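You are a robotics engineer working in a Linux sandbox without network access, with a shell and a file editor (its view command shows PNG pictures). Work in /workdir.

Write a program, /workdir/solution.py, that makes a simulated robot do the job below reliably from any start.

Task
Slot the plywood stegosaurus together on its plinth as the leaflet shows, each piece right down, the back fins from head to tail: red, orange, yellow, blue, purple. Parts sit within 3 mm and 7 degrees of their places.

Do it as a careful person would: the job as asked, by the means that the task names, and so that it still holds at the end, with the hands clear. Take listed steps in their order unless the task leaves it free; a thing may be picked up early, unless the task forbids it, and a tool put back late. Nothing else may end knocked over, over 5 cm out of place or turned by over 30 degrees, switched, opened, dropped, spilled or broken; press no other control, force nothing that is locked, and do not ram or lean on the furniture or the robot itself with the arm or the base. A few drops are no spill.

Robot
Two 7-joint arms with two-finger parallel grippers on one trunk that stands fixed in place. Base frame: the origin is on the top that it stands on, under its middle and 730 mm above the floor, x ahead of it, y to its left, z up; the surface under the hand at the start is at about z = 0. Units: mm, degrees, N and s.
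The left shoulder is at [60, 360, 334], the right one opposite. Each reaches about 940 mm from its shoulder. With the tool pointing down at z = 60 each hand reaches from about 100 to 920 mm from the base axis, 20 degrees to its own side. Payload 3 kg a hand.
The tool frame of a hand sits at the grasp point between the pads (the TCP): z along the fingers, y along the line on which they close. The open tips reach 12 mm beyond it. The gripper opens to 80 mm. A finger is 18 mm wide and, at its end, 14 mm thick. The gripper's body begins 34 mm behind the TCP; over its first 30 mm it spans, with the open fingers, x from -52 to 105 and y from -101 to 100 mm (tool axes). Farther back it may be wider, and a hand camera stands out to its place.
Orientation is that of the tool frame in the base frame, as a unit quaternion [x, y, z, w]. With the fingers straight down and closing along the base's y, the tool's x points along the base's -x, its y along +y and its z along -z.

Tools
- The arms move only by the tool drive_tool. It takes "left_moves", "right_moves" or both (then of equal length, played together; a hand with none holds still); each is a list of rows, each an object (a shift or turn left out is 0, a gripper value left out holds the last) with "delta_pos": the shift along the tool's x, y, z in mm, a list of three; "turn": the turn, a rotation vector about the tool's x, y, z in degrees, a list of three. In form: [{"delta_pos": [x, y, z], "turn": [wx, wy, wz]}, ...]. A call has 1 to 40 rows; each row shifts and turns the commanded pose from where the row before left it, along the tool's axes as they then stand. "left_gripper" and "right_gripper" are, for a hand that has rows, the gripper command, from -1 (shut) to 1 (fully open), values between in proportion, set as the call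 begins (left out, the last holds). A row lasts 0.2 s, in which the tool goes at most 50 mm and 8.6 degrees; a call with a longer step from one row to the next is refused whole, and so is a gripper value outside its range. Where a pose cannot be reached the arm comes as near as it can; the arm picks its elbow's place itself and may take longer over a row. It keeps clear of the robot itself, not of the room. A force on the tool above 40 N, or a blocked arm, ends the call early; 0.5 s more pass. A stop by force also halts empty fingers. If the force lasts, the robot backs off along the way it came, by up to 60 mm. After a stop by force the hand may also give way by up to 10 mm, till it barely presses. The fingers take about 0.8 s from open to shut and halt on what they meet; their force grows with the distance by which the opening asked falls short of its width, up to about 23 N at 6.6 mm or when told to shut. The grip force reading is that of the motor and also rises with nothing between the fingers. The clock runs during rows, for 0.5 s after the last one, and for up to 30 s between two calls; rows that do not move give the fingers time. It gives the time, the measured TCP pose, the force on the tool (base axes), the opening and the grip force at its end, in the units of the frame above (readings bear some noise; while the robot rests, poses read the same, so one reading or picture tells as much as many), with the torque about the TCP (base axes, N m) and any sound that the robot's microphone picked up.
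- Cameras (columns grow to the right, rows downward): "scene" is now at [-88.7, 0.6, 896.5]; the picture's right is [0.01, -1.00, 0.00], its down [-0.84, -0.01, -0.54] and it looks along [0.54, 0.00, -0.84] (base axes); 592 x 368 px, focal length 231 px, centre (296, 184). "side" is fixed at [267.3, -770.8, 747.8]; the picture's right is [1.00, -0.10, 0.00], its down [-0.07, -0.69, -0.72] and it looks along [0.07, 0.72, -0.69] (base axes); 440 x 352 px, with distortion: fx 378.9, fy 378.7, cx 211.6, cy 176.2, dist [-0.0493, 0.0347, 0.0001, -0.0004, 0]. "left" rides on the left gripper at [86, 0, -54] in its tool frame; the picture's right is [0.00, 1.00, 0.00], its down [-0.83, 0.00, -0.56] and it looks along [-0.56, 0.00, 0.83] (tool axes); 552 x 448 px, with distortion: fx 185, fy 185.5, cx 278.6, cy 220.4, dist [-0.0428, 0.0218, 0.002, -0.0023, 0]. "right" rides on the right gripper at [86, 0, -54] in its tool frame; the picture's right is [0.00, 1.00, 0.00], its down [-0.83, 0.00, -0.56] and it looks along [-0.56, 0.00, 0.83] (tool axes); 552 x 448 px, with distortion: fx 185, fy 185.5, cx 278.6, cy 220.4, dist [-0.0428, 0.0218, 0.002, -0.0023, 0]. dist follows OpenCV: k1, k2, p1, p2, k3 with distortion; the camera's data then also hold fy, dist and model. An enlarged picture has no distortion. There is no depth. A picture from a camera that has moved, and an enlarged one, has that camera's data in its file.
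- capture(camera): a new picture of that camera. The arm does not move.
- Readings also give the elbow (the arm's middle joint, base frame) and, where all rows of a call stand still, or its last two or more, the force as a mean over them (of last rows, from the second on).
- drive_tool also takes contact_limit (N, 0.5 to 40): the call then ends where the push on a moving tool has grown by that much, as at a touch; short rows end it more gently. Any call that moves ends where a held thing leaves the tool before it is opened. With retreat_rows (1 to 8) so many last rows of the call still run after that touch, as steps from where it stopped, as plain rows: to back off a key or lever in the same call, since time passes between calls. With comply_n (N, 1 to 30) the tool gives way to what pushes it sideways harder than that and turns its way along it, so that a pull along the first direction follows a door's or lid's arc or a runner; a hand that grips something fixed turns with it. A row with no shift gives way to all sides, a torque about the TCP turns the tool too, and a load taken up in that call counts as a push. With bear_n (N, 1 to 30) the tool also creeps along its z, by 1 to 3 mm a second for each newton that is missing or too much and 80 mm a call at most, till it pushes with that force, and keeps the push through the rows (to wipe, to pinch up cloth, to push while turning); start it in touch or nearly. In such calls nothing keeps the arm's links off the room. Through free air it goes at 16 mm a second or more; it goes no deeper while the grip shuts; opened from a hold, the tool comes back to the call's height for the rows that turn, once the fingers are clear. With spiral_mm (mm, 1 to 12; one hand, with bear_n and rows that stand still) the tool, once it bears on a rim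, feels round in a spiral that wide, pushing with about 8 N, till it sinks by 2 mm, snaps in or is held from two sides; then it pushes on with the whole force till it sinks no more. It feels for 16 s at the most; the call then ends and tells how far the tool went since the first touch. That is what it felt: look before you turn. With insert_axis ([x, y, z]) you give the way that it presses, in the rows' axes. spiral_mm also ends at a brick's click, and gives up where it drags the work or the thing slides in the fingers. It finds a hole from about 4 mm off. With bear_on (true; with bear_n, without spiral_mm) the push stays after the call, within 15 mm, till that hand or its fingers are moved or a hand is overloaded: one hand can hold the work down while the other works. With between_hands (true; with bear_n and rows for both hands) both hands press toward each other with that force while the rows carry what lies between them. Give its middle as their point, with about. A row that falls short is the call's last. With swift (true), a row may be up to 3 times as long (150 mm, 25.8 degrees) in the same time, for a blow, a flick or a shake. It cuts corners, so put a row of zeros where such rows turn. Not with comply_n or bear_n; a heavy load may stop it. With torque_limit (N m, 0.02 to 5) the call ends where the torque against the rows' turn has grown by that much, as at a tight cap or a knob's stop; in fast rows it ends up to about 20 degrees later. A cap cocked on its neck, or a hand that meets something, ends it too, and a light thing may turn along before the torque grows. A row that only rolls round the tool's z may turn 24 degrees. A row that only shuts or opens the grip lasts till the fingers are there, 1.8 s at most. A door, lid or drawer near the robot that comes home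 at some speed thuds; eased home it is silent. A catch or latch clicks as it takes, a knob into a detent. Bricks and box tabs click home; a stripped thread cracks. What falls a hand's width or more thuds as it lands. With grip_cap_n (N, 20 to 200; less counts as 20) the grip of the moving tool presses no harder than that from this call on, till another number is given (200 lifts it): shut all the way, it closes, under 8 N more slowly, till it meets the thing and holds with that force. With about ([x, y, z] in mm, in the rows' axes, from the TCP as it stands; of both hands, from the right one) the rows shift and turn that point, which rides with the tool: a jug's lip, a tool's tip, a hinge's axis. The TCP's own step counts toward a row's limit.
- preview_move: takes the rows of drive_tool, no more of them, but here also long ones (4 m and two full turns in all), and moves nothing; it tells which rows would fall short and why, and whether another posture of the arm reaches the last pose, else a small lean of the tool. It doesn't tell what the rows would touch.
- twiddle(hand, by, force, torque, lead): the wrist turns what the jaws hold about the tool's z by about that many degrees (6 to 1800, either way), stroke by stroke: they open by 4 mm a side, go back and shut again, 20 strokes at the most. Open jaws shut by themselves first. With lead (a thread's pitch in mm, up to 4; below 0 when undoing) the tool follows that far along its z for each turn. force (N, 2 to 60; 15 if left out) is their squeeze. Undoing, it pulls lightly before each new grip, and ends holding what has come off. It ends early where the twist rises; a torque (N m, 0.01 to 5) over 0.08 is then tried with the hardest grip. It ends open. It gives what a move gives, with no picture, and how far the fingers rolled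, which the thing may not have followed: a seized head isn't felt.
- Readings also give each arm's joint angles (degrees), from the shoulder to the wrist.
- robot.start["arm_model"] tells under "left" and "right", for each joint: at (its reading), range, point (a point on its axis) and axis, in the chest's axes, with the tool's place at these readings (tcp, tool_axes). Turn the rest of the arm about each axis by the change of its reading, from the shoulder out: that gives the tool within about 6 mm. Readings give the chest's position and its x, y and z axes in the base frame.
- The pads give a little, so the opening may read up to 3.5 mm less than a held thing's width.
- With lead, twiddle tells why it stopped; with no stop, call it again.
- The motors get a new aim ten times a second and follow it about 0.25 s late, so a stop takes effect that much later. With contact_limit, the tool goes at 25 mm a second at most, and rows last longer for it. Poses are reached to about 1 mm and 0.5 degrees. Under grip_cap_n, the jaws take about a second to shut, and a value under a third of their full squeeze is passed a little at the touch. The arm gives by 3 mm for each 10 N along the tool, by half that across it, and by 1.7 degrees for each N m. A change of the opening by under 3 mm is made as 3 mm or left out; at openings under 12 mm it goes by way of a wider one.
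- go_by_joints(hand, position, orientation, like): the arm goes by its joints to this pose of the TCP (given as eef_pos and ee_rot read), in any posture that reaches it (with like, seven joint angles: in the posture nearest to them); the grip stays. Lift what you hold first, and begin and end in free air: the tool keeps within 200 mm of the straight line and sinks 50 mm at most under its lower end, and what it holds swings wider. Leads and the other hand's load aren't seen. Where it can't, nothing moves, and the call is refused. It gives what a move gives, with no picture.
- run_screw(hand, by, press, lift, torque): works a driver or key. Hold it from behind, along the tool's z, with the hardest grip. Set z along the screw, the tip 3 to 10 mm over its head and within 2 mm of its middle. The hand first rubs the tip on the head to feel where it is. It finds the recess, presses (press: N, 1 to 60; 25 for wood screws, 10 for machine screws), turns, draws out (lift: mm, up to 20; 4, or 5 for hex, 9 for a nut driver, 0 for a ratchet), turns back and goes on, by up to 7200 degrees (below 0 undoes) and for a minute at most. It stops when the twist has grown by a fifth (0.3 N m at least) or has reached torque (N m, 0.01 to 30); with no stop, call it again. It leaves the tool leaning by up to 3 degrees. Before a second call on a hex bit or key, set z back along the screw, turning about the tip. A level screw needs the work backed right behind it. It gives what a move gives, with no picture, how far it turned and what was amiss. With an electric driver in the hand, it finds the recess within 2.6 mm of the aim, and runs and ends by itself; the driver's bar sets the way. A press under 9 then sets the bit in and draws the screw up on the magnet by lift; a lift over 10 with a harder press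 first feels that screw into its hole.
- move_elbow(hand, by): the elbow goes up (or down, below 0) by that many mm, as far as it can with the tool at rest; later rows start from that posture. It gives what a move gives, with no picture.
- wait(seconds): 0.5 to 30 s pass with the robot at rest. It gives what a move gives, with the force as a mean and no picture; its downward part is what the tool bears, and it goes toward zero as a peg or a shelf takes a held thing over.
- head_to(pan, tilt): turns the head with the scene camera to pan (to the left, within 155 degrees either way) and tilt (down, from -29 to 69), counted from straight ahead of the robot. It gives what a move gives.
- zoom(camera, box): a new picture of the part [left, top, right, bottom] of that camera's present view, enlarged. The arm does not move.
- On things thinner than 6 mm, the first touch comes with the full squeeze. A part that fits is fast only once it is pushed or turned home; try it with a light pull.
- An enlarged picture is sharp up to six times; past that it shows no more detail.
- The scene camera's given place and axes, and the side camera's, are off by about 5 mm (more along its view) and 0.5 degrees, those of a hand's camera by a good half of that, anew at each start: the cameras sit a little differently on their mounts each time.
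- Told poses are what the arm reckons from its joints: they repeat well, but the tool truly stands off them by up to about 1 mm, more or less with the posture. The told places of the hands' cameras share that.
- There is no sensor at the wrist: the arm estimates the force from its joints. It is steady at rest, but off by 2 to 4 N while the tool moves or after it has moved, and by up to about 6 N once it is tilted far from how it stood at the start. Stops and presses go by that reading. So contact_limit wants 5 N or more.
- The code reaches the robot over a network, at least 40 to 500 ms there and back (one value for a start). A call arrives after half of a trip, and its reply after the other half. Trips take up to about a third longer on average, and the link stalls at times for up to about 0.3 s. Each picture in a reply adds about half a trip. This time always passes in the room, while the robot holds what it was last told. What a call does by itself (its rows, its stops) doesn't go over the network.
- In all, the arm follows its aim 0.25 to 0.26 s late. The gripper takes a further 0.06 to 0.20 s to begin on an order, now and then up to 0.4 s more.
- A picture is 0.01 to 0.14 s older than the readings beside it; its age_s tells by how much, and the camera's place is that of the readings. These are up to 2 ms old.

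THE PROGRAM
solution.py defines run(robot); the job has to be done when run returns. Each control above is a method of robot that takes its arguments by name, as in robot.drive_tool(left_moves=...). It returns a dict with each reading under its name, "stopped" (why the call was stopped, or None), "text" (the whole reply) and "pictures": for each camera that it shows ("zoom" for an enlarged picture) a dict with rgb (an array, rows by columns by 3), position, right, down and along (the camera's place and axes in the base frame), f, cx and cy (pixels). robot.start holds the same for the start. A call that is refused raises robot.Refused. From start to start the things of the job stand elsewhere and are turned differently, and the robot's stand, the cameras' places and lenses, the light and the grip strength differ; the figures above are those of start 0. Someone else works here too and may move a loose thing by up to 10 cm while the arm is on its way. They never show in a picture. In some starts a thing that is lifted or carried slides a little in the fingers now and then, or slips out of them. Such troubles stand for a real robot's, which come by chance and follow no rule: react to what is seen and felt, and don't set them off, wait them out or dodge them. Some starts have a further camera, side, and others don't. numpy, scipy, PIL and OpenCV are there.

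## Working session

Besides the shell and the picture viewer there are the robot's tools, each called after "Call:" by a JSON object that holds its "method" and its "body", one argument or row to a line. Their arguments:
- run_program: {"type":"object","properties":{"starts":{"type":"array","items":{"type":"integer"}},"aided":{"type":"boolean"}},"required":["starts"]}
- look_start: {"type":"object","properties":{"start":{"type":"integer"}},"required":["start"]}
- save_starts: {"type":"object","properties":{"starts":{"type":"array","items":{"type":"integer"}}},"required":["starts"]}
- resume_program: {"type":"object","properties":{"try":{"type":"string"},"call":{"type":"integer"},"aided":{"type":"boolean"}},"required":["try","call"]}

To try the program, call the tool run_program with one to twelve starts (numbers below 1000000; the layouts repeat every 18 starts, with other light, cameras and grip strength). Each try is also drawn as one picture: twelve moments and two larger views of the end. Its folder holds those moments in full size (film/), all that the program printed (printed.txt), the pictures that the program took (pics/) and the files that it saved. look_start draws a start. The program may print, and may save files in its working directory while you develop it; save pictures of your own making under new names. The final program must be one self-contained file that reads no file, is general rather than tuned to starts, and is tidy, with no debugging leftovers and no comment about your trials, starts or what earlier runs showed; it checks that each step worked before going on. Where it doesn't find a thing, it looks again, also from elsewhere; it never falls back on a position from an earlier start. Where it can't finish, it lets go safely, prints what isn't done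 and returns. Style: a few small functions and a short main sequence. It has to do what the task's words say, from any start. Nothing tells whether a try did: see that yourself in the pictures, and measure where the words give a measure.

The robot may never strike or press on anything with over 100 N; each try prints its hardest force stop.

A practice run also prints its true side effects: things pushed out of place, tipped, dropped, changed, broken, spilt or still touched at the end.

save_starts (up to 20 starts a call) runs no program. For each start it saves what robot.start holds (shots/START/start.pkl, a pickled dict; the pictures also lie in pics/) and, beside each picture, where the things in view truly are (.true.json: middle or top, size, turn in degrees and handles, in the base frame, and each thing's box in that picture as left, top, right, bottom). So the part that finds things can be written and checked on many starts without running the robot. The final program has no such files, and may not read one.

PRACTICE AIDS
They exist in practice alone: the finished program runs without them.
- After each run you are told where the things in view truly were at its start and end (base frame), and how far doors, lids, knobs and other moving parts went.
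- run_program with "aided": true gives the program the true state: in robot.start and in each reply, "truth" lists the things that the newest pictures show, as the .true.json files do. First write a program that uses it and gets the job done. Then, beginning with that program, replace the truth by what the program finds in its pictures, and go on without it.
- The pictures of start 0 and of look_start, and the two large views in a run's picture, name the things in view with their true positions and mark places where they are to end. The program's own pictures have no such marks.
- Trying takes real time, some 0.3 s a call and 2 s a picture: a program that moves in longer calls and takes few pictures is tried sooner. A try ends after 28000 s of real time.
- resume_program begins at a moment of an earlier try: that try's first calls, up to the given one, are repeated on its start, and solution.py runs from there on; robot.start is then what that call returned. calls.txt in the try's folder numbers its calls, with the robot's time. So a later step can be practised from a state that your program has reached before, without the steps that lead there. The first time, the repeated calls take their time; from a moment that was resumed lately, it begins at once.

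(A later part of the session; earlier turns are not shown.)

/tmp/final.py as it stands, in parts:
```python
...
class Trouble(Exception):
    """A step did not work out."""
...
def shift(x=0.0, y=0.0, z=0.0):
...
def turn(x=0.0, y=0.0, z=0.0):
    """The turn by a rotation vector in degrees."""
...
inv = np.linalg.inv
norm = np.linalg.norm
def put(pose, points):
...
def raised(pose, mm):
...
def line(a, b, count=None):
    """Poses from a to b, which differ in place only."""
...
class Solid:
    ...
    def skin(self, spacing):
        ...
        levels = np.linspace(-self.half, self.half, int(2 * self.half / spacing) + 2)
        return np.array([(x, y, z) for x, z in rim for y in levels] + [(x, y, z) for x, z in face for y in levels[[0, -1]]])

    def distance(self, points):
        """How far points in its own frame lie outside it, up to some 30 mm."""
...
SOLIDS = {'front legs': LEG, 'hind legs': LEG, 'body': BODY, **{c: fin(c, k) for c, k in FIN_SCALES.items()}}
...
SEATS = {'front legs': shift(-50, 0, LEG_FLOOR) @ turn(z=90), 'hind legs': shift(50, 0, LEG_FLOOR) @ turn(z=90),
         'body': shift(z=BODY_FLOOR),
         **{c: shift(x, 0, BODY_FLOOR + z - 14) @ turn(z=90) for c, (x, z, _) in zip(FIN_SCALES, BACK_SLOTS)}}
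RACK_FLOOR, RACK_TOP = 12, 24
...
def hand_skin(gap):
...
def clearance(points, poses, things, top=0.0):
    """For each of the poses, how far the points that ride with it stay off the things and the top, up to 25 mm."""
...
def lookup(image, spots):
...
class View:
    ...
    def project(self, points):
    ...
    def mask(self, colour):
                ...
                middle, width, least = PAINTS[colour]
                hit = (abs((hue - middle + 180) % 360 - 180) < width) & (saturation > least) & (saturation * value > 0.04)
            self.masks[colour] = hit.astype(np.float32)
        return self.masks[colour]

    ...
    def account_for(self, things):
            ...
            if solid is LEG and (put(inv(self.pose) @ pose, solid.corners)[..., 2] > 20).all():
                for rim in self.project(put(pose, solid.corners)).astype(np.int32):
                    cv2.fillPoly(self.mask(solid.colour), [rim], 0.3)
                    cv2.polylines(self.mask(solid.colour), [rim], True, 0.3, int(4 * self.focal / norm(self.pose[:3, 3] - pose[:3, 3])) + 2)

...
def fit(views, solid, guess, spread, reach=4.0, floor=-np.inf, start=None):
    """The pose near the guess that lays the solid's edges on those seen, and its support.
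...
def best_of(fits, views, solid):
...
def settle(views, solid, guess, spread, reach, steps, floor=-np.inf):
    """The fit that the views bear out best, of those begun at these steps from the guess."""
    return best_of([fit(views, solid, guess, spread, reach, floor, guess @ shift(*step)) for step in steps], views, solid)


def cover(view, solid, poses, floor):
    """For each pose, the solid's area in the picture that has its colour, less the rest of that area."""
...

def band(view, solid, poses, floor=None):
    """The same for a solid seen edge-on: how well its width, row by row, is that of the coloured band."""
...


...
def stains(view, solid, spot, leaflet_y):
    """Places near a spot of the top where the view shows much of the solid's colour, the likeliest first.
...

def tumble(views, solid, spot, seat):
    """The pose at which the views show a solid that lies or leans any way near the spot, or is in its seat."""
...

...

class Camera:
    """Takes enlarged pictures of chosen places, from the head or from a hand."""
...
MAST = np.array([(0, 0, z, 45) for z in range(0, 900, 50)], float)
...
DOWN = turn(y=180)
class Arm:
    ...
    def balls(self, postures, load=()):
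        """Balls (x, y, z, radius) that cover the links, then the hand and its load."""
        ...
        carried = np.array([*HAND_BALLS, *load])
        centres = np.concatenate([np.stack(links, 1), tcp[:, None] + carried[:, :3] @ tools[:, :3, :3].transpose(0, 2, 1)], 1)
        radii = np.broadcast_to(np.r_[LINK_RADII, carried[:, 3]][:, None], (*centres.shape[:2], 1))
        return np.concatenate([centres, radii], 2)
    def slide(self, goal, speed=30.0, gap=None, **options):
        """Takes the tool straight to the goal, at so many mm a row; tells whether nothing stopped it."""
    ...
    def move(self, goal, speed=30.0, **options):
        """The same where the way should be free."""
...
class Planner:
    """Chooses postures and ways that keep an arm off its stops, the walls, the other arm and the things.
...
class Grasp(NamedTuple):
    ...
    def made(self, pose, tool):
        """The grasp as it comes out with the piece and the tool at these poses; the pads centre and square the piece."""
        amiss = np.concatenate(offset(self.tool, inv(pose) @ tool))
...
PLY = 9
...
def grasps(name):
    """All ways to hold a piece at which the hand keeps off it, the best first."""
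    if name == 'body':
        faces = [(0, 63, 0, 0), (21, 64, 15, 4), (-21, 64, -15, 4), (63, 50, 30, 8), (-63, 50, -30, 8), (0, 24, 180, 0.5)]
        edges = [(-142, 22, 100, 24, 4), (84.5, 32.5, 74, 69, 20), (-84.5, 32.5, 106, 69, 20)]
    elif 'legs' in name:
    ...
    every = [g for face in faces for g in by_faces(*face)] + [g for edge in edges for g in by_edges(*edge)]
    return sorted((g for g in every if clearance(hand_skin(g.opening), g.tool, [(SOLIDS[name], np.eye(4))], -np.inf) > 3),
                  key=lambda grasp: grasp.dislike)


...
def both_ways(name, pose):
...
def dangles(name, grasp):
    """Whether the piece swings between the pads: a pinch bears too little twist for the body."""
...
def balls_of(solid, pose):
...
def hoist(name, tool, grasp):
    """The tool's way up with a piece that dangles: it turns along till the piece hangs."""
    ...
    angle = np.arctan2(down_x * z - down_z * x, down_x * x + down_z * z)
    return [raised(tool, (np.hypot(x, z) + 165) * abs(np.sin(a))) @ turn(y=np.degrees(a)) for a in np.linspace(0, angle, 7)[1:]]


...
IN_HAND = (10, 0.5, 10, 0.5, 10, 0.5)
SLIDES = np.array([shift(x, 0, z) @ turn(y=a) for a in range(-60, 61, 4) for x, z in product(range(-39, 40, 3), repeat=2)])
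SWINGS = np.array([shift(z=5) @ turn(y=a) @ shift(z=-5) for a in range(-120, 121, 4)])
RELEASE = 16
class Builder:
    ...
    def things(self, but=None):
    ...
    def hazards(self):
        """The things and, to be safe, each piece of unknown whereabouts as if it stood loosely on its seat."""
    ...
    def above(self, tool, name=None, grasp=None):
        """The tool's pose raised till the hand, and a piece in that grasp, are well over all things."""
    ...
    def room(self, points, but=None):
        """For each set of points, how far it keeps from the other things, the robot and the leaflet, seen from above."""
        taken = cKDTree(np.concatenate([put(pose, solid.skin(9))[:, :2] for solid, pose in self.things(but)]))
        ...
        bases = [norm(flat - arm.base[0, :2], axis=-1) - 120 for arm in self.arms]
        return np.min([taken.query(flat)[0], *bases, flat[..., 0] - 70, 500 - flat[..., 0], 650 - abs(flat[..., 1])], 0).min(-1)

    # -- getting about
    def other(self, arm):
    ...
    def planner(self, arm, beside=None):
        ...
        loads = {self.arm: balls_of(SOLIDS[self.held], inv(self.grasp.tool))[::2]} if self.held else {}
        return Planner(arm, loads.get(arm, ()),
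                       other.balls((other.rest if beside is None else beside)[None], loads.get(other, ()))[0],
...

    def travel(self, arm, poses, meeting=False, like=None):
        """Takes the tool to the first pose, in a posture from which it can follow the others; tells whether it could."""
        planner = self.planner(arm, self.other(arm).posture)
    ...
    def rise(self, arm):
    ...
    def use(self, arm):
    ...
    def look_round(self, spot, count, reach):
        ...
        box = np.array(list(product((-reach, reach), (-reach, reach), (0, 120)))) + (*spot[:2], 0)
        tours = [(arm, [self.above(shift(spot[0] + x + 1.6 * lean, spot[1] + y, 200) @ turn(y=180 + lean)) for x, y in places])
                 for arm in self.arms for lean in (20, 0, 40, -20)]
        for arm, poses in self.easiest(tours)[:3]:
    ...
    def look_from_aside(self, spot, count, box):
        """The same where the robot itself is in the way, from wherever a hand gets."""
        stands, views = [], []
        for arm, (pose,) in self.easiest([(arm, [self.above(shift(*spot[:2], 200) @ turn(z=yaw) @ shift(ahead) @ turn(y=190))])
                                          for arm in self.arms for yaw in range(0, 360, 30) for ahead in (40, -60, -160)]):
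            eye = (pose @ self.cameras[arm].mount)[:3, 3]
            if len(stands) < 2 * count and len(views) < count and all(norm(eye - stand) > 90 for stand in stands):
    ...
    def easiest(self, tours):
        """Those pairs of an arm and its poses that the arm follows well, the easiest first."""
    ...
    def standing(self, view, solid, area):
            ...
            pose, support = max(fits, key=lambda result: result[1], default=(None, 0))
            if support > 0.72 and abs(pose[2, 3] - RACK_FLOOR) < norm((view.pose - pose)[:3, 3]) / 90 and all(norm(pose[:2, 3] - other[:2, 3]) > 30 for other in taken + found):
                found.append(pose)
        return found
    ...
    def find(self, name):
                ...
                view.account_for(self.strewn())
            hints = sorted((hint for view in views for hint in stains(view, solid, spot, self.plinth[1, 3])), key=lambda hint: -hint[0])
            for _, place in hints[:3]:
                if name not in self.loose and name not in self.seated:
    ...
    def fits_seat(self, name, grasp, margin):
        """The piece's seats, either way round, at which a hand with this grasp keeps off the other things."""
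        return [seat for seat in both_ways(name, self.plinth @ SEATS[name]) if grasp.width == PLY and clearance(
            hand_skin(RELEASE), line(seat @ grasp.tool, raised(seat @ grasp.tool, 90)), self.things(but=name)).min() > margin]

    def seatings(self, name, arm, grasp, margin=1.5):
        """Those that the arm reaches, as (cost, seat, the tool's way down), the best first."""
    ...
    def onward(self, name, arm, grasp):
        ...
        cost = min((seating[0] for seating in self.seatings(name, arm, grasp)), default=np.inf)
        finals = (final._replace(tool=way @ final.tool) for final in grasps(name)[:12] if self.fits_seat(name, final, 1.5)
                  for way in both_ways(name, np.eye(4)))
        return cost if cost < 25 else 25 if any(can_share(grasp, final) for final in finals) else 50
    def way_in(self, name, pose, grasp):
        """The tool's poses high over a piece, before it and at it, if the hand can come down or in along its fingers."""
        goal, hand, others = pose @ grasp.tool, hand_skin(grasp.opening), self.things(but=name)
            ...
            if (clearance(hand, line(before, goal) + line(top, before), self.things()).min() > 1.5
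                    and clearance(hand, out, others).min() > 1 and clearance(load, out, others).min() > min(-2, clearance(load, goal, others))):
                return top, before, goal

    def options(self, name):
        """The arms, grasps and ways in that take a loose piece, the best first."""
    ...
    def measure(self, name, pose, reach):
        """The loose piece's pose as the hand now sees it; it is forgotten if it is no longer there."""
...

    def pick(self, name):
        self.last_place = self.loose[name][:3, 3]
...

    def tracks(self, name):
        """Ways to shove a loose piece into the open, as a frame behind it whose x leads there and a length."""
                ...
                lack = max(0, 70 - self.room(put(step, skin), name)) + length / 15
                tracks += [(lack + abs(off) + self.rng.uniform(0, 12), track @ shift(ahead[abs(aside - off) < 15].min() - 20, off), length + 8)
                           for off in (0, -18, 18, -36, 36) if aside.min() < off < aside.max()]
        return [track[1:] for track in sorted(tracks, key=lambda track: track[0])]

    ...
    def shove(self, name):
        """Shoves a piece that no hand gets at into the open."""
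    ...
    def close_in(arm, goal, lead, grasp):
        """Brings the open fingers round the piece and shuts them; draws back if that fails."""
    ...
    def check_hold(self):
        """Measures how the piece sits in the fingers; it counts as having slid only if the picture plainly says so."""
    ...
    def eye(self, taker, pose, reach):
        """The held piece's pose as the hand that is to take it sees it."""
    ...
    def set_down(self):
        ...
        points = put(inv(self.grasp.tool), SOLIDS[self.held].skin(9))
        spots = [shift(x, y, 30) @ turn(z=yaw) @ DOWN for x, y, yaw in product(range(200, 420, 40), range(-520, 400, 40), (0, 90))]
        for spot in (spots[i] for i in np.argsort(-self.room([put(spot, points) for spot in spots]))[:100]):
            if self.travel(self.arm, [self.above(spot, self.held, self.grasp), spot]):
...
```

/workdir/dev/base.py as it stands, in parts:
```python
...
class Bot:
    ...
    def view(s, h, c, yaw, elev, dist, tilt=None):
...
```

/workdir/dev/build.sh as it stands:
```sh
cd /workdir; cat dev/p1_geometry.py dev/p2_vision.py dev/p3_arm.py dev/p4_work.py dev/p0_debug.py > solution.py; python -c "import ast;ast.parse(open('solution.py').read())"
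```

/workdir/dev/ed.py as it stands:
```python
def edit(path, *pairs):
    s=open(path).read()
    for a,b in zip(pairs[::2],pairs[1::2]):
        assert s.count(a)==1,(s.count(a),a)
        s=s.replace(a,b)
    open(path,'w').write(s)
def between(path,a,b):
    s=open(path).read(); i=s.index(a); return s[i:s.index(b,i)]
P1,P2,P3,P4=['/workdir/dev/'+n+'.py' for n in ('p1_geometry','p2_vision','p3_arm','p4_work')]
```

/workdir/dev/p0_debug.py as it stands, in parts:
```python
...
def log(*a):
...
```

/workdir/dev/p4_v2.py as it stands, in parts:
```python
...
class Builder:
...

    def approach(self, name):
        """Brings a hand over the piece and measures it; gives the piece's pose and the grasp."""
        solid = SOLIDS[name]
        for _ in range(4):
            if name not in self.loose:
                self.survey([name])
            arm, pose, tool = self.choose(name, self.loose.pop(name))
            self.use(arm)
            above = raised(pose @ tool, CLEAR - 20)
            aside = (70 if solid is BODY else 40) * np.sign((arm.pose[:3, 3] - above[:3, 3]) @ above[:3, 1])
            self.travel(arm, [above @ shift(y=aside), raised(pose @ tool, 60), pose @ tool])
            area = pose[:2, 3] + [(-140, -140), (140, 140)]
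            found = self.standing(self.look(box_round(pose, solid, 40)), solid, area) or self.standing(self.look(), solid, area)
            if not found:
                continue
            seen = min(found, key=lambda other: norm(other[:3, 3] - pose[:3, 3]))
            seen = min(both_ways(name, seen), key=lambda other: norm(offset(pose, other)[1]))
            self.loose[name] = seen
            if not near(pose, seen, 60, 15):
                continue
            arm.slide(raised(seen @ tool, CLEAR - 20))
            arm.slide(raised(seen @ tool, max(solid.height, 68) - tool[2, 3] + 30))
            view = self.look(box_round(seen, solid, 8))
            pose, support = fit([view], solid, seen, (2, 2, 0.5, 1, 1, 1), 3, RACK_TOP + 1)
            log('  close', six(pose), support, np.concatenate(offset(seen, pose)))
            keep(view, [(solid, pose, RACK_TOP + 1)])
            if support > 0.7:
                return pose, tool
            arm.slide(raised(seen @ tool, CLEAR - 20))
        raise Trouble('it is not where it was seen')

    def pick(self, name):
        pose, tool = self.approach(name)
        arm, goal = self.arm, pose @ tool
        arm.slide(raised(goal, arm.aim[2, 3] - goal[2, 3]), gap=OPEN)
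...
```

```bash
cd /workdir && for n in p1_geometry p2_vision p3_arm p4_work; do cp dev/$n.py dev/old_$n.py; done && python - <<'EOF'
exec(open('dev/ed.py').read())
edit(P1,
"        return np.array([(x, y, z) for x, z in rim for y in levels] + [(x, y, z) for x, z in face for y in levels[[0, -1]]])\n",
"        return np.array([(x, y, z) for x, z in rim for y in levels]\n                        + [(x, y, z) for x, z in face for y in levels[[0, -1]]])\n")
edit(P2,
"                hit = (abs((hue - middle + 180) % 360 - 180) < width) & (saturation > least) & (saturation * value > 0.04)\n",
"                off_hue = abs((hue - middle + 180) % 360 - 180)\n                hit = (off_hue < width) & (saturation > least) & (saturation * value > 0.04)\n",
"                for rim in self.project(put(pose, solid.corners)).astype(np.int32):\n",
"                border = int(4 * self.focal / norm(self.pose[:3, 3] - pose[:3, 3])) + 2\n                for rim in self.project(put(pose, solid.corners)).astype(np.int32):\n",
"True, 0.3, int(4 * self.focal / norm(self.pose[:3, 3] - pose[:3, 3])) + 2)","True, 0.3, border)",
"    return best_of([fit(views, solid, guess, spread, reach, floor, guess @ shift(*step)) for step in steps], views, solid)\n",
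"    fits = [fit(views, solid, guess, spread, reach, floor, guess @ shift(*step)) for step in steps]\n    return best_of(fits, views, solid)\n",
"def band(view, solid, poses, floor=None):","def band(view, solid, poses, _floor):",
between(P2,"def tumble(views","class Camera"),
'''def scatter(views, solid, spot, rng):
    """Turns and middles of the solid at random, wherever the views agree on its colour near the spot."""
    reach = solid.radius + 70
    cloud = rng.uniform((-reach, -reach, 0), (reach, reach, 210), (400, 500, 3)) + (*spot[:2], 0)
    votes = sum(lookup(view.mask(solid.colour), view.project(cloud)) for view in views)
    cloud = cloud[votes >= np.sort(votes, None)[-60] - 0.2]
    turns = Rotation.concatenate([Rotation.random(2500, random_state=rng), Rotation.from_euler(
        'xz', np.c_[rng.choice((-90, 90), 1500), rng.uniform(0, 360, 1500)], degrees=True)])
    return turns, rng.choice(cloud, len(turns)) + turns.apply(solid.middle - rng.choice(solid.patches[:, 0], len(turns)))


def rated(views, solid, turns, middles):
    """The poses with these turns and middles, lifted out of the top, and how well each covers the solid's colour."""
    poses = np.tile(np.eye(4), (len(turns), 1, 1))
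    poses[:, :3, :3], poses[:, :3, 3] = turns.as_matrix(), middles - turns.apply(solid.middle)
    poses[:, 2, 3] = np.maximum(poses[:, 2, 3], -(poses[:, 2, :3] @ solid.corners.reshape(-1, 3).T).min(1))
    return poses, sum(cover(view, solid, poses, -np.inf) for view in views)


def tumble(views, solid, spot, seat):
    """The pose at which the views show a solid that lies or leans any way near the spot, or is in its seat."""
    rng, tilt = np.random.default_rng(0), 40 / max(solid.radius, 40)
    turns, middles = scatter(views, solid, spot, rng)
    best = np.argsort(-rated(views, solid, turns, middles)[1])[:60]
    for count, scale in zip((60, 50, 40, 30, 24, 18, 14, 12, 10, 10), np.geomspace(0.25, 0.025, 10)):
        parents = np.repeat(best[:count], 40)
        noise = scale * rng.normal(size=(len(parents), 6)) * (np.arange(len(parents)) % 40 > 0)[:, None]
        turns = turns[parents] * Rotation.from_rotvec(noise[:, :3] * (1, tilt, tilt))
        middles = middles[parents] + 25 * noise[:, 3:]
        poses, scores = rated(views, solid, turns, middles)
        best = scores.reshape(count, 40).argmax(1) + 40 * np.arange(count)
        best = best[np.argsort(-scores[best])]
    flips = [poses[best[0]] @ shift(*solid.middle) @ turn(*axis) @ shift(*-solid.middle) for axis in 180 * np.eye(3)]
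    pose, _ = best_of([fit(views, solid, pose, (6,) * 6, 4) for pose in (*poses[best[:5]], *flips, seat)], views, solid)
    return fit(views, solid, pose, (6,) * 6, 2)


''',
"    return turns, rng.choice(cloud, len(turns)) + turns.apply(solid.middle - rng.choice(solid.patches[:, 0], len(turns)))\n",
"    places = rng.choice(cloud, len(turns))\n    return turns, places + turns.apply(solid.middle - rng.choice(solid.patches[:, 0], len(turns)))\n")
edit(P3,
"        centres = np.concatenate([np.stack(links, 1), tcp[:, None] + carried[:, :3] @ tools[:, :3, :3].transpose(0, 2, 1)], 1)\n",
"        hand = tcp[:, None] + carried[:, :3] @ tools[:, :3, :3].transpose(0, 2, 1)\n        centres = np.concatenate([np.stack(links, 1), hand], 1)\n")
edit(P4,
"The grasp as it comes out with the piece and the tool at these poses; the pads centre and square the piece.","The grasp as it comes out with the piece and the tool at these poses; the pads square the piece.",
"(63, 50, 30, 8), (-63, 50, -30, 8), (0, 24, 180, 0.5)]","(63, 50, 30, 8), (-63, 50, -30, 8),\n                 (0, 24, 180, 0.5)]",
"""    return sorted((g for g in every if clearance(hand_skin(g.opening), g.tool, [(SOLIDS[name], np.eye(4))], -np.inf) > 3),
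                  key=lambda grasp: grasp.dislike)
""",
"""    free = [g for g in every if clearance(hand_skin(g.opening), g.tool, [(SOLIDS[name], np.eye(4))], -np.inf) > 3]
    return sorted(free, key=lambda grasp: grasp.dislike)
""",
"@ turn(y=np.degrees(a)) for a in np.linspace","@ turn(y=np.degrees(a))\n            for a in np.linspace",
"turn(y=a) for a in range(-60, 61, 4) for x, z in product","turn(y=a)\n                   for a in range(-60, 61, 4) for x, z in product",
"For each set of points, how far it keeps from the other things, the robot and the leaflet, seen from above.","How far each set of points keeps from the other things, the robot and the leaflet, seen from above.",
"        return np.min([taken.query(flat)[0], *bases, flat[..., 0] - 70, 500 - flat[..., 0], 650 - abs(flat[..., 1])], 0).min(-1)\n",
"        borders = flat[..., 0] - 70, 500 - flat[..., 0], 650 - abs(flat[..., 1])\n        return np.min([taken.query(flat)[0], *bases, *borders], 0).min(-1)\n",
between(P4,"        return Planner(arm, loads.get","    def travel("),
"""        beside = other.balls((other.rest if beside is None else beside)[None], loads.get(other, ()))[0]
        pieces = np.concatenate([MAST[:1]] + [balls_of(*thing) for thing in self.hazards() if thing[0].half < 10])
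        return Planner(arm, loads.get(arm, ()), beside, pieces, arm is self.arm and dangles(self.held, self.grasp))

""",
"Takes the tool to the first pose, in a posture from which it can follow the others; tells whether it could.","Takes the tool to the first pose, in a posture from which it can follow the others, if there is one.",
"""@ turn(y=180 + lean)) for x, y in places])
                 for arm in self.arms for lean in (20, 0, 40, -20)]""",
"""@ turn(y=180 + lean))
                        for x, y in places]) for arm in self.arms for lean in (20, 0, 40, -20)]""",
between(P4,"        stands, views = [], []","            eye = (pose @"),
"""        poses = [self.above(shift(*spot[:2], 200) @ turn(z=yaw) @ shift(ahead) @ turn(y=190))
                 for yaw in range(0, 360, 30) for ahead in (40, -60, -160)]
        stands, views = [], []
        for arm, (pose,) in self.easiest([(arm, [pose]) for arm in self.arms for pose in poses]):
""",
"""            if support > 0.72 and abs(pose[2, 3] - RACK_FLOOR) < norm((view.pose - pose)[:3, 3]) / 90 and all(norm(pose[:2, 3] - other[:2, 3]) > 30 for other in taken + found):
""",
"""            if (support > 0.72 and abs(pose[2, 3] - RACK_FLOOR) < norm((view.pose - pose)[:3, 3]) / 90
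                    and all(norm(pose[:2, 3] - other[:2, 3]) > 30 for other in taken + found)):
""",
"""            hints = sorted((hint for view in views for hint in stains(view, solid, spot, self.plinth[1, 3])), key=lambda hint: -hint[0])
""",
"""            hints = [hint for view in views for hint in stains(view, solid, spot, self.plinth[1, 3])]
            hints.sort(key=lambda hint: -hint[0])
""",
between(P4,"        return [seat for seat in both_ways(name, self.plinth","    def seatings"),
"""        seats, others = both_ways(name, self.plinth @ SEATS[name]), self.things(but=name)
        return [seat for seat in seats if grasp.width == PLY and clearance(
            hand_skin(RELEASE), line(seat @ grasp.tool, raised(seat @ grasp.tool, 90)), others).min() > margin]

""",
"""for final in grasps(name)[:12] if self.fits_seat(name, final, 1.5)
                  for way in both_ways(name, np.eye(4)))""",
"""for final in grasps(name)[:12]
                  if self.fits_seat(name, final, 1.5) for way in both_ways(name, np.eye(4)))""",
"The tool's poses high over a piece, before it and at it, if the hand can come down or in along its fingers.","The tool's poses high over a piece, before it and at it, if the hand can get in and out with it.",
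"""clearance(hand, out, others).min() > 1 and clearance(load""","""clearance(hand, out, others).min() > 1
                    and clearance(load""",
between(P4,"                tracks += [(lack","        return [track[1:]"),
"""                for off in (0, -18, 18, -36, 36):
                    if aside.min() < off < aside.max():
                        behind = track @ shift(ahead[abs(aside - off) < 15].min() - 20, off)
                        tracks.append((lack + abs(off) + self.rng.uniform(0, 12), behind, length + 8))
""",
"@ DOWN for x, y, yaw in product(range(200, 420, 40)","@ DOWN\n                 for x, y, yaw in product(range(200, 420, 40)",
between(P4,"    def pick(self, name):","    def tracks("),
'''    def approach(self, name):
        """Brings a hand over a loose piece; gives the piece's pose, the grasp and the way in."""
        for arm, pose, grasp, way in self.options(name):
            self.use(arm)
            if self.travel(arm, [*way, *hoist(name, way[-1], grasp)]):
                return pose, grasp, way
        self.shove(name)
        raise Trouble('it had to be shoved into the open')

    def pick(self, name):
        self.last_place = self.loose[name][:3, 3]
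        pose, grasp, (top, before, goal) = self.approach(name)
        arm, lead, steps = self.arm, inv(goal) @ before, line(top, before)
        log('  chose', arm.hand, six(pose), six(grasp.tool), grasp.width, (before - goal)[:3, 3])  #D
        free = np.cumprod(clearance(hand_skin(80), steps, self.things()) > 10).sum()
        pose = self.measure(name, pose, 4)
        arm.move(shift(*(steps[max(free - 1, 0)] - goal)[:3, 3]) @ pose @ grasp.tool, speed=5, contact_limit=10)
        pose = self.measure(name, pose, 2)
        self.spoilt.append(pose @ grasp.tool)
        self.close_in(arm, pose @ grasp.tool, lead, grasp)
        self.spoilt.pop()
        self.lifted.add(name)
        self.held, self.grasp = name, grasp.made(self.loose.pop(name), arm.pose)
        self.lift(hoist(name, arm.aim, grasp) or [raised(pose @ grasp.tool @ lead, 16)])

    def lift(self, way_out):
        self.arm.slide(raised(self.arm.aim, 16), speed=4)
        for pose in way_out:
            if not self.arm.slide(pose, speed=12):
                self.arm.slide(pose, speed=5, contact_limit=10)
        self.rise(self.arm)
        self.check_hold()

''')
EOF
python dev/strip.py /tmp/final.py && sh dev/build.sh && python -c "import solution" && rm -f log.txt
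```

```text
unused var band _floor
1627 lines
```

Call:
{"method": "run_program", "body": {
  "starts": [30,31,32,33,34,35,36,37,38,39,40,41]
}}

```text
start 30: the program ran to its end; ended at 817 s after 588 calls; force stops 0; side effects: none; picture: runs/036_start30/film.png
truly, at the start (base frame, mm): leg piece middle [211.0, 261.0, 62.0], turned -33.0 degrees; leg piece middle [181.0, 214.0, 62.0], turned -33.0 degrees; stegosaurus body middle [432.0, -30.0, 57.0], turned -99.0 degrees; red back fin middle [233.0, -292.0, 38.0], turned -8.0 degrees; orange back fin middle [214.0, -422.0, 42.0], turned -8.0 degrees; yellow back fin middle [226.0, -335.0, 46.0], turned -8.0 degrees; blue back fin middle [239.0, -248.0, 44.0], turned -8.0 degrees; purple back fin middle [220.0, -379.0, 40.0], turned -8.0 degrees; stegosaurus leaflet middle [595.0, 187.0, 133.0], turned -90.0 degrees; body rack middle [433.0, -27.0, 12.0], turned -9.0 degrees; fin rack middle [226.0, -335.0, 12.0], turned -98.0 degrees; slate plinth middle [290.0, -50.0, 15.0], turned -90.0 degrees
truly, at the end (base frame, mm): leg piece middle [290.0, -100.0, 66.0], turned 0.0 degrees; leg piece middle [290.0, 0.0, 66.0], turned 0.0 degrees; stegosaurus body middle [290.0, -53.0, 120.0], turned -90.0 degrees; red back fin middle [289.0, 34.0, 136.0], turned 180.0 degrees; orange back fin middle [290.0, -8.0, 159.0], turned 0.0 degrees; yellow back fin middle [290.0, -50.0, 169.0], turned 0.0 degrees; blue back fin middle [290.0, -92.0, 161.0], turned -180.0 degrees; purple back fin middle [290.0, -134.0, 138.0], turned 0.0 degrees; letter p type block middle [340.0, -830.0, 12.0], turned -90.0 degrees; letter o type block middle [240.0, -830.0, 12.0], turned -90.0 degrees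; star type block middle [140.0, -830.0, 12.0], turned -90.0 degrees; letter d type block middle [340.0, -905.0, 12.0], turned -90.0 degrees; star type block middle [240.0, -905.0, 12.0], turned -90.0 degrees; fin rack middle [227.0, -335.0, 12.0], turned -98.0 degrees
The stegosaurus is built.

start 31: the program ran to its end; ended at 706 s after 520 calls; force stops 0; side effects: none; picture: runs/036_start31/film.png
truly, at the start (base frame, mm): leg piece middle [364.0, 347.0, 62.0], turned 6.0 degrees; leg piece middle [370.0, 291.0, 62.0], turned 6.0 degrees; stegosaurus body middle [472.0, 4.0, 57.0], turned -102.0 degrees; red back fin middle [318.0, -193.0, 38.0], turned 0.0 degrees; orange back fin middle [319.0, -325.0, 42.0], turned 0.0 degrees; yellow back fin middle [319.0, -237.0, 46.0], turned 0.0 degrees; blue back fin middle [318.0, -149.0, 44.0], turned 0.0 degrees; purple back fin middle [319.0, -281.0, 40.0], turned 0.0 degrees; stegosaurus leaflet middle [594.0, 416.0, 133.0], turned -91.0 degrees; body rack middle [473.0, 6.0, 12.0], turned -12.0 degrees; leg rack middle [367.0, 319.0, 12.0], turned -84.0 degrees; slate plinth middle [290.0, 50.0, 15.0], turned -90.0 degrees; fin rack middle [319.0, -237.0, 12.0], turned -90.0 degrees
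truly, at the end (base frame, mm): leg piece middle [290.0, 100.0, 66.0], turned -180.0 degrees; leg piece middle [290.0, 0.0, 66.0], turned 0.0 degrees; stegosaurus body middle [290.0, 48.0, 120.0], turned -90.0 degrees; red back fin middle [290.0, 134.0, 136.0], turned 0.0 degrees; orange back fin middle [290.0, 92.0, 159.0], turned 0.0 degrees; yellow back fin middle [290.0, 51.0, 169.0], turned 0.0 degrees; blue back fin middle [289.0, 9.0, 161.0], turned 0.0 degrees; purple back fin middle [289.0, -34.0, 138.0], turned 0.0 degrees; letter p type block middle [340.0, -730.0, 12.0], turned -90.0 degrees; letter o type block middle [240.0, -730.0, 12.0], turned -90.0 degrees; letter d type block middle [340.0, -805.0, 12.0], turned -90.0 degrees; star type block middle [240.0, -805.0, 12.0], turned -90.0 degrees; star type block middle [140.0, -730.0, 12.0], turned -90.0 degrees; stegosaurus leaflet middle [594.0, 416.0, 133.0], turned -91.0 degrees; letter n type block middle [340.0, -880.0, 12.0], turned -90.0 degrees; letter t type block middle [140.0, -805.0, 12.0], turned -90.0 degrees
The stegosaurus is built.

start 32: the program ran to its end; ended at 663 s after 499 calls; force stops 0; side effects: none; picture: runs/036_start32/film.png
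truly, at the start (base frame, mm): leg piece middle [213.0, 215.0, 62.0], turned 23.0 degrees; leg piece middle [235.0, 163.0, 62.0], turned 23.0 degrees; stegosaurus body middle [402.0, -75.0, 57.0], turned -91.0 degrees; red back fin middle [278.0, -332.0, 38.0], turned 6.0 degrees; orange back fin middle [292.0, -464.0, 42.0], turned 6.0 degrees; yellow back fin middle [283.0, -376.0, 46.0], turned 6.0 degrees; blue back fin middle [273.0, -289.0, 44.0], turned 6.0 degrees; purple back fin middle [288.0, -420.0, 40.0], turned 6.0 degrees; fin rack middle [283.0, -376.0, 12.0], turned -84.0 degrees; body rack middle [402.0, -73.0, 12.0], turned -1.0 degrees; stegosaurus leaflet middle [572.0, 282.0, 133.0], turned -92.0 degrees; slate plinth middle [290.0, -50.0, 15.0], turned -90.0 degrees
truly, at the end (base frame, mm): leg piece middle [290.0, -100.0, 66.0], turned 0.0 degrees; leg piece middle [290.0, 0.0, 66.0], turned 0.0 degrees; stegosaurus body middle [290.0, -53.0, 120.0], turned -90.0 degrees; red back fin middle [291.0, 34.0, 136.0], turned 0.0 degrees; orange back fin middle [291.0, -8.0, 159.0], turned 0.0 degrees; yellow back fin middle [291.0, -50.0, 169.0], turned 0.0 degrees; blue back fin middle [290.0, -92.0, 161.0], turned 0.0 degrees; purple back fin middle [290.0, -134.0, 138.0], turned 0.0 degrees; letter p type block middle [340.0, -830.0, 12.0], turned -90.0 degrees; letter o type block middle [240.0, -830.0, 12.0], turned -90.0 degrees; fin rack middle [283.0, -378.0, 12.0], turned -84.0 degrees; star type block middle [140.0, -830.0, 12.0], turned -90.0 degrees; letter d type block middle [340.0, -905.0, 12.0], turned -90.0 degrees; star type block middle [240.0, -905.0, 12.0], turned -90.0 degrees
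The stegosaurus is built.

start 33: the program ran to its end; ended at 890 s after 659 calls; force stops 0; side effects: none; picture: runs/036_start33/film.png
truly, at the start (base frame, mm): leg piece middle [286.0, 377.0, 62.0], turned 38.0 degrees; leg piece middle [321.0, 333.0, 62.0], turned 38.0 degrees; stegosaurus body middle [435.0, 14.0, 57.0], turned -81.0 degrees; red back fin middle [257.0, -180.0, 38.0], turned -19.0 degrees; orange back fin middle [214.0, -304.0, 42.0], turned -19.0 degrees; yellow back fin middle [243.0, -221.0, 46.0], turned -19.0 degrees; blue back fin middle [271.0, -138.0, 44.0], turned -19.0 degrees; purple back fin middle [228.0, -263.0, 40.0], turned -19.0 degrees; stegosaurus leaflet middle [584.0, 337.0, 133.0], turned -92.0 degrees; leg rack middle [303.0, 355.0, 12.0], turned -52.0 degrees; body rack middle [435.0, 16.0, 12.0], turned 9.0 degrees; fin rack middle [243.0, -221.0, 12.0], turned -109.0 degrees; slate plinth middle [290.0, 50.0, 15.0], turned -90.0 degrees
truly, at the end (base frame, mm): leg piece middle [290.0, 100.0, 66.0], turned 0.0 degrees; leg piece middle [290.0, 0.0, 66.0], turned 0.0 degrees; stegosaurus body middle [290.0, 48.0, 120.0], turned -90.0 degrees; red back fin middle [290.0, 135.0, 136.0], turned 0.0 degrees; orange back fin middle [290.0, 93.0, 159.0], turned 0.0 degrees; yellow back fin middle [290.0, 50.0, 169.0], turned 0.0 degrees; blue back fin middle [290.0, 9.0, 161.0], turned 0.0 degrees; purple back fin middle [291.0, -33.0, 138.0], turned 0.0 degrees; letter p type block middle [340.0, -730.0, 12.0], turned -90.0 degrees; letter o type block middle [240.0, -730.0, 12.0], turned -90.0 degrees; letter d type block middle [340.0, -805.0, 12.0], turned -90.0 degrees; star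 type block middle [240.0, -805.0, 12.0], turned -90.0 degrees; star type block middle [140.0, -730.0, 12.0], turned -90.0 degrees; letter n type block middle [340.0, -880.0, 12.0], turned -90.0 degrees; letter t type block middle [140.0, -805.0, 12.0], turned -90.0 degrees; leg rack middle [303.0, 355.0, 12.0], turned -52.0 degrees
LOST front legs [296. 385. 218.]
LOST front legs [305. 393. 218.]
LOST purple [ 250. -270.  279.]
The stegosaurus is built.

start 34: the program ran to its end; ended at 738 s after 499 calls; force stops 0; side effects: none; picture: runs/036_start34/film.png
truly, at the start (base frame, mm): leg piece middle [307.0, 352.0, 62.0], turned -10.0 degrees; leg piece middle [297.0, 296.0, 62.0], turned -10.0 degrees; stegosaurus body middle [429.0, 39.0, 57.0], turned -94.0 degrees; red back fin middle [278.0, -126.0, 38.0], turned -10.0 degrees; orange back fin middle [255.0, -256.0, 42.0], turned -10.0 degrees; yellow back fin middle [271.0, -169.0, 46.0], turned -10.0 degrees; blue back fin middle [286.0, -83.0, 44.0], turned -10.0 degrees; purple back fin middle [263.0, -213.0, 40.0], turned -10.0 degrees; stegosaurus leaflet middle [575.0, 352.0, 133.0], turned -89.0 degrees; body rack middle [429.0, 42.0, 12.0], turned -4.0 degrees; fin rack middle [271.0, -169.0, 12.0], turned -100.0 degrees; leg rack middle [302.0, 324.0, 12.0], turned -100.0 degrees; slate plinth middle [290.0, 100.0, 15.0], turned -90.0 degrees
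truly, at the end (base frame, mm): leg piece middle [290.0, 150.0, 66.0], turned 180.0 degrees; leg piece middle [290.0, 50.0, 66.0], turned 180.0 degrees; stegosaurus body middle [290.0, 98.0, 120.0], turned -91.0 degrees; red back fin middle [291.0, 184.0, 136.0], turned -1.0 degrees; orange back fin middle [291.0, 142.0, 159.0], turned -1.0 degrees; yellow back fin middle [290.0, 100.0, 169.0], turned -1.0 degrees; blue back fin middle [290.0, 58.0, 161.0], turned -1.0 degrees; purple back fin middle [289.0, 17.0, 138.0], turned -1.0 degrees; letter p type block middle [340.0, -680.0, 12.0], turned -90.0 degrees; letter o type block middle [240.0, -680.0, 12.0], turned -90.0 degrees; letter d type block middle [340.0, -755.0, 12.0], turned -90.0 degrees; star type block middle [240.0, -755.0, 12.0], turned -90.0 degrees; star type block middle [140.0, -680.0, 12.0], turned -90.0 degrees; letter n type block middle [340.0, -830.0, 12.0], turned -90.0 degrees; letter u type block middle [240.0, -830.0, 12.0], turned -90.0 degrees; letter t type block middle [140.0, -755.0, 12.0], turned -90.0 degrees
The stegosaurus is built.

start 35: the program ran to its end; ended at 707 s after 500 calls; force stops 0; side effects: none; picture: runs/036_start35/film.png
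truly, at the start (base frame, mm): leg piece middle [203.0, 256.0, 62.0], turned 24.0 degrees; leg piece middle [226.0, 205.0, 62.0], turned 24.0 degrees; stegosaurus body middle [379.0, 28.0, 57.0], turned -87.0 degrees; red back fin middle [303.0, -223.0, 38.0], turned -7.0 degrees; orange back fin middle [286.0, -354.0, 42.0], turned -7.0 degrees; yellow back fin middle [297.0, -266.0, 46.0], turned -7.0 degrees; blue back fin middle [308.0, -179.0, 44.0], turned -7.0 degrees; purple back fin middle [292.0, -310.0, 40.0], turned -7.0 degrees; stegosaurus leaflet middle [543.0, 217.0, 133.0], turned -86.0 degrees; body rack middle [379.0, 30.0, 12.0], turned 3.0 degrees; fin rack middle [297.0, -266.0, 12.0], turned -97.0 degrees
truly, at the end (base frame, mm): leg piece middle [240.0, -50.0, 66.0], turned 0.0 degrees; leg piece middle [240.0, 50.0, 66.0], turned 0.0 degrees; stegosaurus body middle [240.0, -2.0, 120.0], turned -90.0 degrees; red back fin middle [240.0, 84.0, 136.0], turned -1.0 degrees; orange back fin middle [240.0, 42.0, 159.0], turned 0.0 degrees; yellow back fin middle [240.0, 0.0, 169.0], turned 0.0 degrees; blue back fin middle [239.0, -42.0, 161.0], turned -1.0 degrees; purple back fin middle [239.0, -84.0, 138.0], turned 0.0 degrees; letter p type block middle [290.0, -780.0, 12.0], turned -90.0 degrees; letter o type block middle [190.0, -780.0, 12.0], turned -90.0 degrees; letter d type block middle [290.0, -855.0, 12.0], turned -90.0 degrees; star type block middle [190.0, -855.0, 12.0], turned -90.0 degrees
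The stegosaurus is built.

start 36: the program ran to its end; ended at 782 s after 512 calls; force stops 0; side effects: none; picture: runs/036_start36/film.png
truly, at the start (base frame, mm): leg piece middle [231.0, 245.0, 62.0], turned 16.0 degrees; leg piece middle [246.0, 191.0, 62.0], turned 16.0 degrees; stegosaurus body middle [426.0, 14.0, 57.0], turned -83.0 degrees; red back fin middle [321.0, -295.0, 38.0], turned 17.0 degrees; orange back fin middle [359.0, -421.0, 42.0], turned 17.0 degrees; yellow back fin middle [333.0, -337.0, 46.0], turned 17.0 degrees; blue back fin middle [308.0, -252.0, 44.0], turned 17.0 degrees; purple back fin middle [346.0, -379.0, 40.0], turned 17.0 degrees; stegosaurus leaflet middle [597.0, 265.0, 133.0], turned -94.0 degrees; body rack middle [426.0, 16.0, 12.0], turned 7.0 degrees; fin rack middle [333.0, -337.0, 12.0], turned -73.0 degrees
truly, at the end (base frame, mm): leg piece middle [290.0, 0.0, 66.0], turned 0.0 degrees; leg piece middle [290.0, -100.0, 66.0], turned 0.0 degrees; stegosaurus body middle [290.0, -53.0, 120.0], turned -90.0 degrees; red back fin middle [291.0, 34.0, 136.0], turned 0.0 degrees; orange back fin middle [291.0, -8.0, 159.0], turned 0.0 degrees; yellow back fin middle [290.0, -50.0, 169.0], turned 0.0 degrees; blue back fin middle [290.0, -92.0, 161.0], turned 0.0 degrees; purple back fin middle [290.0, -134.0, 138.0], turned 0.0 degrees; letter p type block middle [340.0, -830.0, 12.0], turned -90.0 degrees; letter o type block middle [240.0, -830.0, 12.0], turned -90.0 degrees; fin rack middle [334.0, -337.0, 12.0], turned -73.0 degrees; star type block middle [140.0, -830.0, 12.0], turned -90.0 degrees; letter d type block middle [340.0, -905.0, 12.0], turned -90.0 degrees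; star type block middle [240.0, -905.0, 12.0], turned -90.0 degrees
The stegosaurus is built.

start 37: the program ran to its end; ended at 986 s after 734 calls; force stops 0; side effects: none; picture: runs/036_start37/film.png
truly, at the start (base frame, mm): leg piece middle [209.0, 182.0, 62.0], turned 16.0 degrees; leg piece middle [224.0, 128.0, 62.0], turned 16.0 degrees; stegosaurus body middle [436.0, -38.0, 57.0], turned -87.0 degrees; red back fin middle [347.0, -336.0, 38.0], turned -26.0 degrees; orange back fin middle [288.0, -455.0, 42.0], turned -26.0 degrees; yellow back fin middle [327.0, -376.0, 46.0], turned -26.0 degrees; blue back fin middle [366.0, -297.0, 44.0], turned -26.0 degrees; purple back fin middle [308.0, -415.0, 40.0], turned -26.0 degrees; fin rack middle [327.0, -376.0, 12.0], turned -116.0 degrees; stegosaurus leaflet middle [607.0, 206.0, 133.0], turned -90.0 degrees; body rack middle [436.0, -35.0, 12.0], turned 3.0 degrees; slate plinth middle [290.0, -50.0, 15.0], turned -90.0 degrees
truly, at the end (base frame, mm): leg piece middle [290.0, -100.0, 66.0], turned 0.0 degrees; leg piece middle [290.0, 0.0, 66.0], turned 0.0 degrees; stegosaurus body middle [290.0, -52.0, 120.0], turned -90.0 degrees; red back fin middle [290.0, 34.0, 136.0], turned 180.0 degrees; orange back fin middle [290.0, -8.0, 159.0], turned 0.0 degrees; yellow back fin middle [290.0, -50.0, 169.0], turned 0.0 degrees; blue back fin middle [290.0, -92.0, 161.0], turned 0.0 degrees; purple back fin middle [290.0, -134.0, 138.0], turned 0.0 degrees; letter p type block middle [340.0, -830.0, 12.0], turned -90.0 degrees; letter o type block middle [240.0, -830.0, 12.0], turned -90.0 degrees; fin rack middle [327.0, -375.0, 12.0], turned -117.0 degrees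; star type block middle [140.0, -830.0, 12.0], turned -90.0 degrees; letter d type block middle [340.0, -905.0, 12.0], turned -90.0 degrees; star type block middle [240.0, -905.0, 12.0], turned -90.0 degrees
LOST front legs [289.   0. 160.]
LOST red [ 366. -344.  236.]
The stegosaurus is built.

start 38: the program ran to its end; ended at 703 s after 524 calls; force stops 0; side effects: none; picture: runs/036_start38/film.png
truly, at the start (base frame, mm): leg piece middle [194.0, 189.0, 62.0], turned 19.0 degrees; leg piece middle [212.0, 136.0, 62.0], turned 19.0 degrees; stegosaurus body middle [411.0, 2.0, 57.0], turned -91.0 degrees; red back fin middle [273.0, -312.0, 38.0], turned -13.0 degrees; orange back fin middle [243.0, -440.0, 42.0], turned -13.0 degrees; yellow back fin middle [263.0, -355.0, 46.0], turned -13.0 degrees; blue back fin middle [284.0, -269.0, 44.0], turned -13.0 degrees; purple back fin middle [253.0, -397.0, 40.0], turned -13.0 degrees; stegosaurus leaflet middle [591.0, 256.0, 133.0], turned -93.0 degrees; body rack middle [411.0, 5.0, 12.0], turned -1.0 degrees; fin rack middle [263.0, -355.0, 12.0], turned -103.0 degrees; slate plinth middle [290.0, -50.0, 15.0], turned -90.0 degrees
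truly, at the end (base frame, mm): leg piece middle [290.0, -100.0, 66.0], turned 0.0 degrees; leg piece middle [290.0, 0.0, 66.0], turned 0.0 degrees; stegosaurus body middle [290.0, -52.0, 120.0], turned -90.0 degrees; red back fin middle [291.0, 34.0, 136.0], turned 0.0 degrees; orange back fin middle [291.0, -8.0, 159.0], turned 0.0 degrees; yellow back fin middle [291.0, -50.0, 169.0], turned -1.0 degrees; blue back fin middle [290.0, -92.0, 161.0], turned 0.0 degrees; purple back fin middle [290.0, -134.0, 138.0], turned 0.0 degrees; letter p type block middle [340.0, -830.0, 12.0], turned -90.0 degrees; letter o type block middle [240.0, -830.0, 12.0], turned -90.0 degrees; fin rack middle [263.0, -355.0, 12.0], turned -104.0 degrees; star type block middle [140.0, -830.0, 12.0], turned -90.0 degrees; letter d type block middle [340.0, -905.0, 12.0], turned -90.0 degrees; star type block middle [240.0, -905.0, 12.0], turned -90.0 degrees
The stegosaurus is built.

start 39: the program ran to its end; ended at 886 s after 656 calls; force stops 0; side effects: none; picture: runs/036_start39/film.png
truly, at the start (base frame, mm): leg piece middle [132.0, 203.0, 62.0], turned 12.0 degrees; leg piece middle [144.0, 148.0, 62.0], turned 12.0 degrees; stegosaurus body middle [385.0, -74.0, 57.0], turned -89.0 degrees; red back fin middle [293.0, -372.0, 38.0], turned 6.0 degrees; orange back fin middle [306.0, -503.0, 42.0], turned 6.0 degrees; yellow back fin middle [297.0, -415.0, 46.0], turned 6.0 degrees; blue back fin middle [288.0, -328.0, 44.0], turned 6.0 degrees; purple back fin middle [302.0, -459.0, 40.0], turned 6.0 degrees; body rack middle [385.0, -71.0, 12.0], turned 1.0 degrees; fin rack middle [297.0, -415.0, 12.0], turned -84.0 degrees; stegosaurus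 leaflet middle [552.0, 217.0, 133.0], turned -92.0 degrees; slate plinth middle [240.0, -100.0, 15.0], turned -90.0 degrees
truly, at the end (base frame, mm): leg piece middle [240.0, -150.0, 66.0], turned 0.0 degrees; leg piece middle [240.0, -50.0, 66.0], turned 0.0 degrees; stegosaurus body middle [240.0, -103.0, 120.0], turned -91.0 degrees; red back fin middle [241.0, -16.0, 136.0], turned 0.0 degrees; orange back fin middle [241.0, -58.0, 159.0], turned 179.0 degrees; yellow back fin middle [240.0, -100.0, 169.0], turned 0.0 degrees; blue back fin middle [240.0, -142.0, 161.0], turned 0.0 degrees; purple back fin middle [239.0, -184.0, 138.0], turned 0.0 degrees; fin rack middle [297.0, -413.0, 12.0], turned -84.0 degrees; letter p type block middle [290.0, -880.0, 12.0], turned -90.0 degrees; letter o type block middle [190.0, -880.0, 12.0], turned -90.0 degrees
LOST orange [ 326. -501.  240.]
The stegosaurus is built.

start 40: the program ran to its end; ended at 746 s after 493 calls; force stops 0; side effects: none; picture: runs/036_start40/film.png
truly, at the start (base frame, mm): leg piece middle [248.0, 336.0, 62.0], turned 11.0 degrees; leg piece middle [259.0, 281.0, 62.0], turned 11.0 degrees; stegosaurus body middle [417.0, 173.0, 57.0], turned -84.0 degrees; red back fin middle [337.0, -166.0, 38.0], turned 13.0 degrees; orange back fin middle [367.0, -295.0, 42.0], turned 13.0 degrees; yellow back fin middle [347.0, -209.0, 46.0], turned 13.0 degrees; blue back fin middle [327.0, -123.0, 44.0], turned 13.0 degrees; purple back fin middle [357.0, -252.0, 40.0], turned 13.0 degrees; body rack middle [417.0, 175.0, 12.0], turned 6.0 degrees; stegosaurus leaflet middle [591.0, 472.0, 133.0], turned -91.0 degrees; leg rack middle [254.0, 309.0,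 12.0], turned -79.0 degrees; slate plinth middle [290.0, 100.0, 15.0], turned -90.0 degrees; fin rack middle [347.0, -209.0, 12.0], turned -77.0 degrees
truly, at the end (base frame, mm): leg piece middle [290.0, 150.0, 66.0], turned 0.0 degrees; leg piece middle [290.0, 50.0, 66.0], turned -180.0 degrees; stegosaurus body middle [290.0, 98.0, 120.0], turned -90.0 degrees; red back fin middle [290.0, 185.0, 136.0], turned 0.0 degrees; orange back fin middle [290.0, 142.0, 159.0], turned 0.0 degrees; yellow back fin middle [290.0, 101.0, 169.0], turned 0.0 degrees; blue back fin middle [290.0, 59.0, 161.0], turned 0.0 degrees; purple back fin middle [290.0, 16.0, 138.0], turned 0.0 degrees; letter p type block middle [340.0, -680.0, 12.0], turned -90.0 degrees; letter o type block middle [240.0, -680.0, 12.0], turned -90.0 degrees; letter d type block middle [340.0, -755.0, 12.0], turned -90.0 degrees; star type block middle [240.0, -755.0, 12.0], turned -90.0 degrees; star type block middle [140.0, -680.0, 12.0], turned -90.0 degrees; letter n type block middle [340.0, -830.0, 12.0], turned -90.0 degrees; stegosaurus leaflet middle [591.0, 472.0, 133.0], turned -91.0 degrees; letter u type block middle [240.0, -830.0, 12.0], turned -90.0 degrees
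The stegosaurus is built.

start 41: the program ran to its end; ended at 949 s after 622 calls; force stops 0; side effects: none; picture: runs/036_start41/film.png
truly, at the start (base frame, mm): leg piece middle [374.0, 354.0, 62.0], turned -13.0 degrees; leg piece middle [361.0, 300.0, 62.0], turned -13.0 degrees; stegosaurus body middle [439.0, 36.0, 57.0], turned -90.0 degrees; red back fin middle [349.0, -234.0, 38.0], turned 33.0 degrees; orange back fin middle [421.0, -345.0, 42.0], turned 33.0 degrees; yellow back fin middle [373.0, -271.0, 46.0], turned 33.0 degrees; blue back fin middle [325.0, -197.0, 44.0], turned 33.0 degrees; purple back fin middle [397.0, -308.0, 40.0], turned 33.0 degrees; fin rack middle [373.0, -271.0, 12.0], turned -57.0 degrees; stegosaurus leaflet middle [585.0, 399.0, 133.0], turned -85.0 degrees; leg rack middle [368.0, 327.0, 12.0], turned -103.0 degrees; body rack middle [439.0, 39.0, 12.0], turned 0.0 degrees; slate plinth middle [290.0, 50.0, 15.0], turned -90.0 degrees
truly, at the end (base frame, mm): leg piece middle [290.0, 100.0, 66.0], turned 0.0 degrees; leg piece middle [290.0, 0.0, 66.0], turned 0.0 degrees; stegosaurus body middle [290.0, 48.0, 120.0], turned -90.0 degrees; red back fin middle [290.0, 135.0, 136.0], turned 0.0 degrees; orange back fin middle [290.0, 92.0, 159.0], turned 180.0 degrees; yellow back fin middle [290.0, 51.0, 169.0], turned 0.0 degrees; blue back fin middle [290.0, 8.0, 161.0], turned 180.0 degrees; purple back fin middle [633.0, 2.0, 5.0], turned 113.0 degrees; letter p type block middle [340.0, -730.0, 12.0], turned -90.0 degrees; letter o type block middle [240.0, -730.0, 12.0], turned -90.0 degrees; letter d type block middle [340.0, -805.0, 12.0], turned -90.0 degrees; star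 type block middle [240.0, -805.0, 12.0], turned -90.0 degrees; star type block middle [140.0, -730.0, 12.0], turned -90.0 degrees; letter n type block middle [340.0, -880.0, 12.0], turned -90.0 degrees; stegosaurus leaflet middle [585.0, 399.0, 133.0], turned -85.0 degrees; letter t type block middle [140.0, -805.0, 12.0], turned -90.0 degrees
LOST purple [ 416. -294.  278.]
The purple fin has to wait: no hand gets at it
The purple fin has to wait: no hand gets at it
The purple fin has to wait: no hand gets at it
Not seated: purple
```

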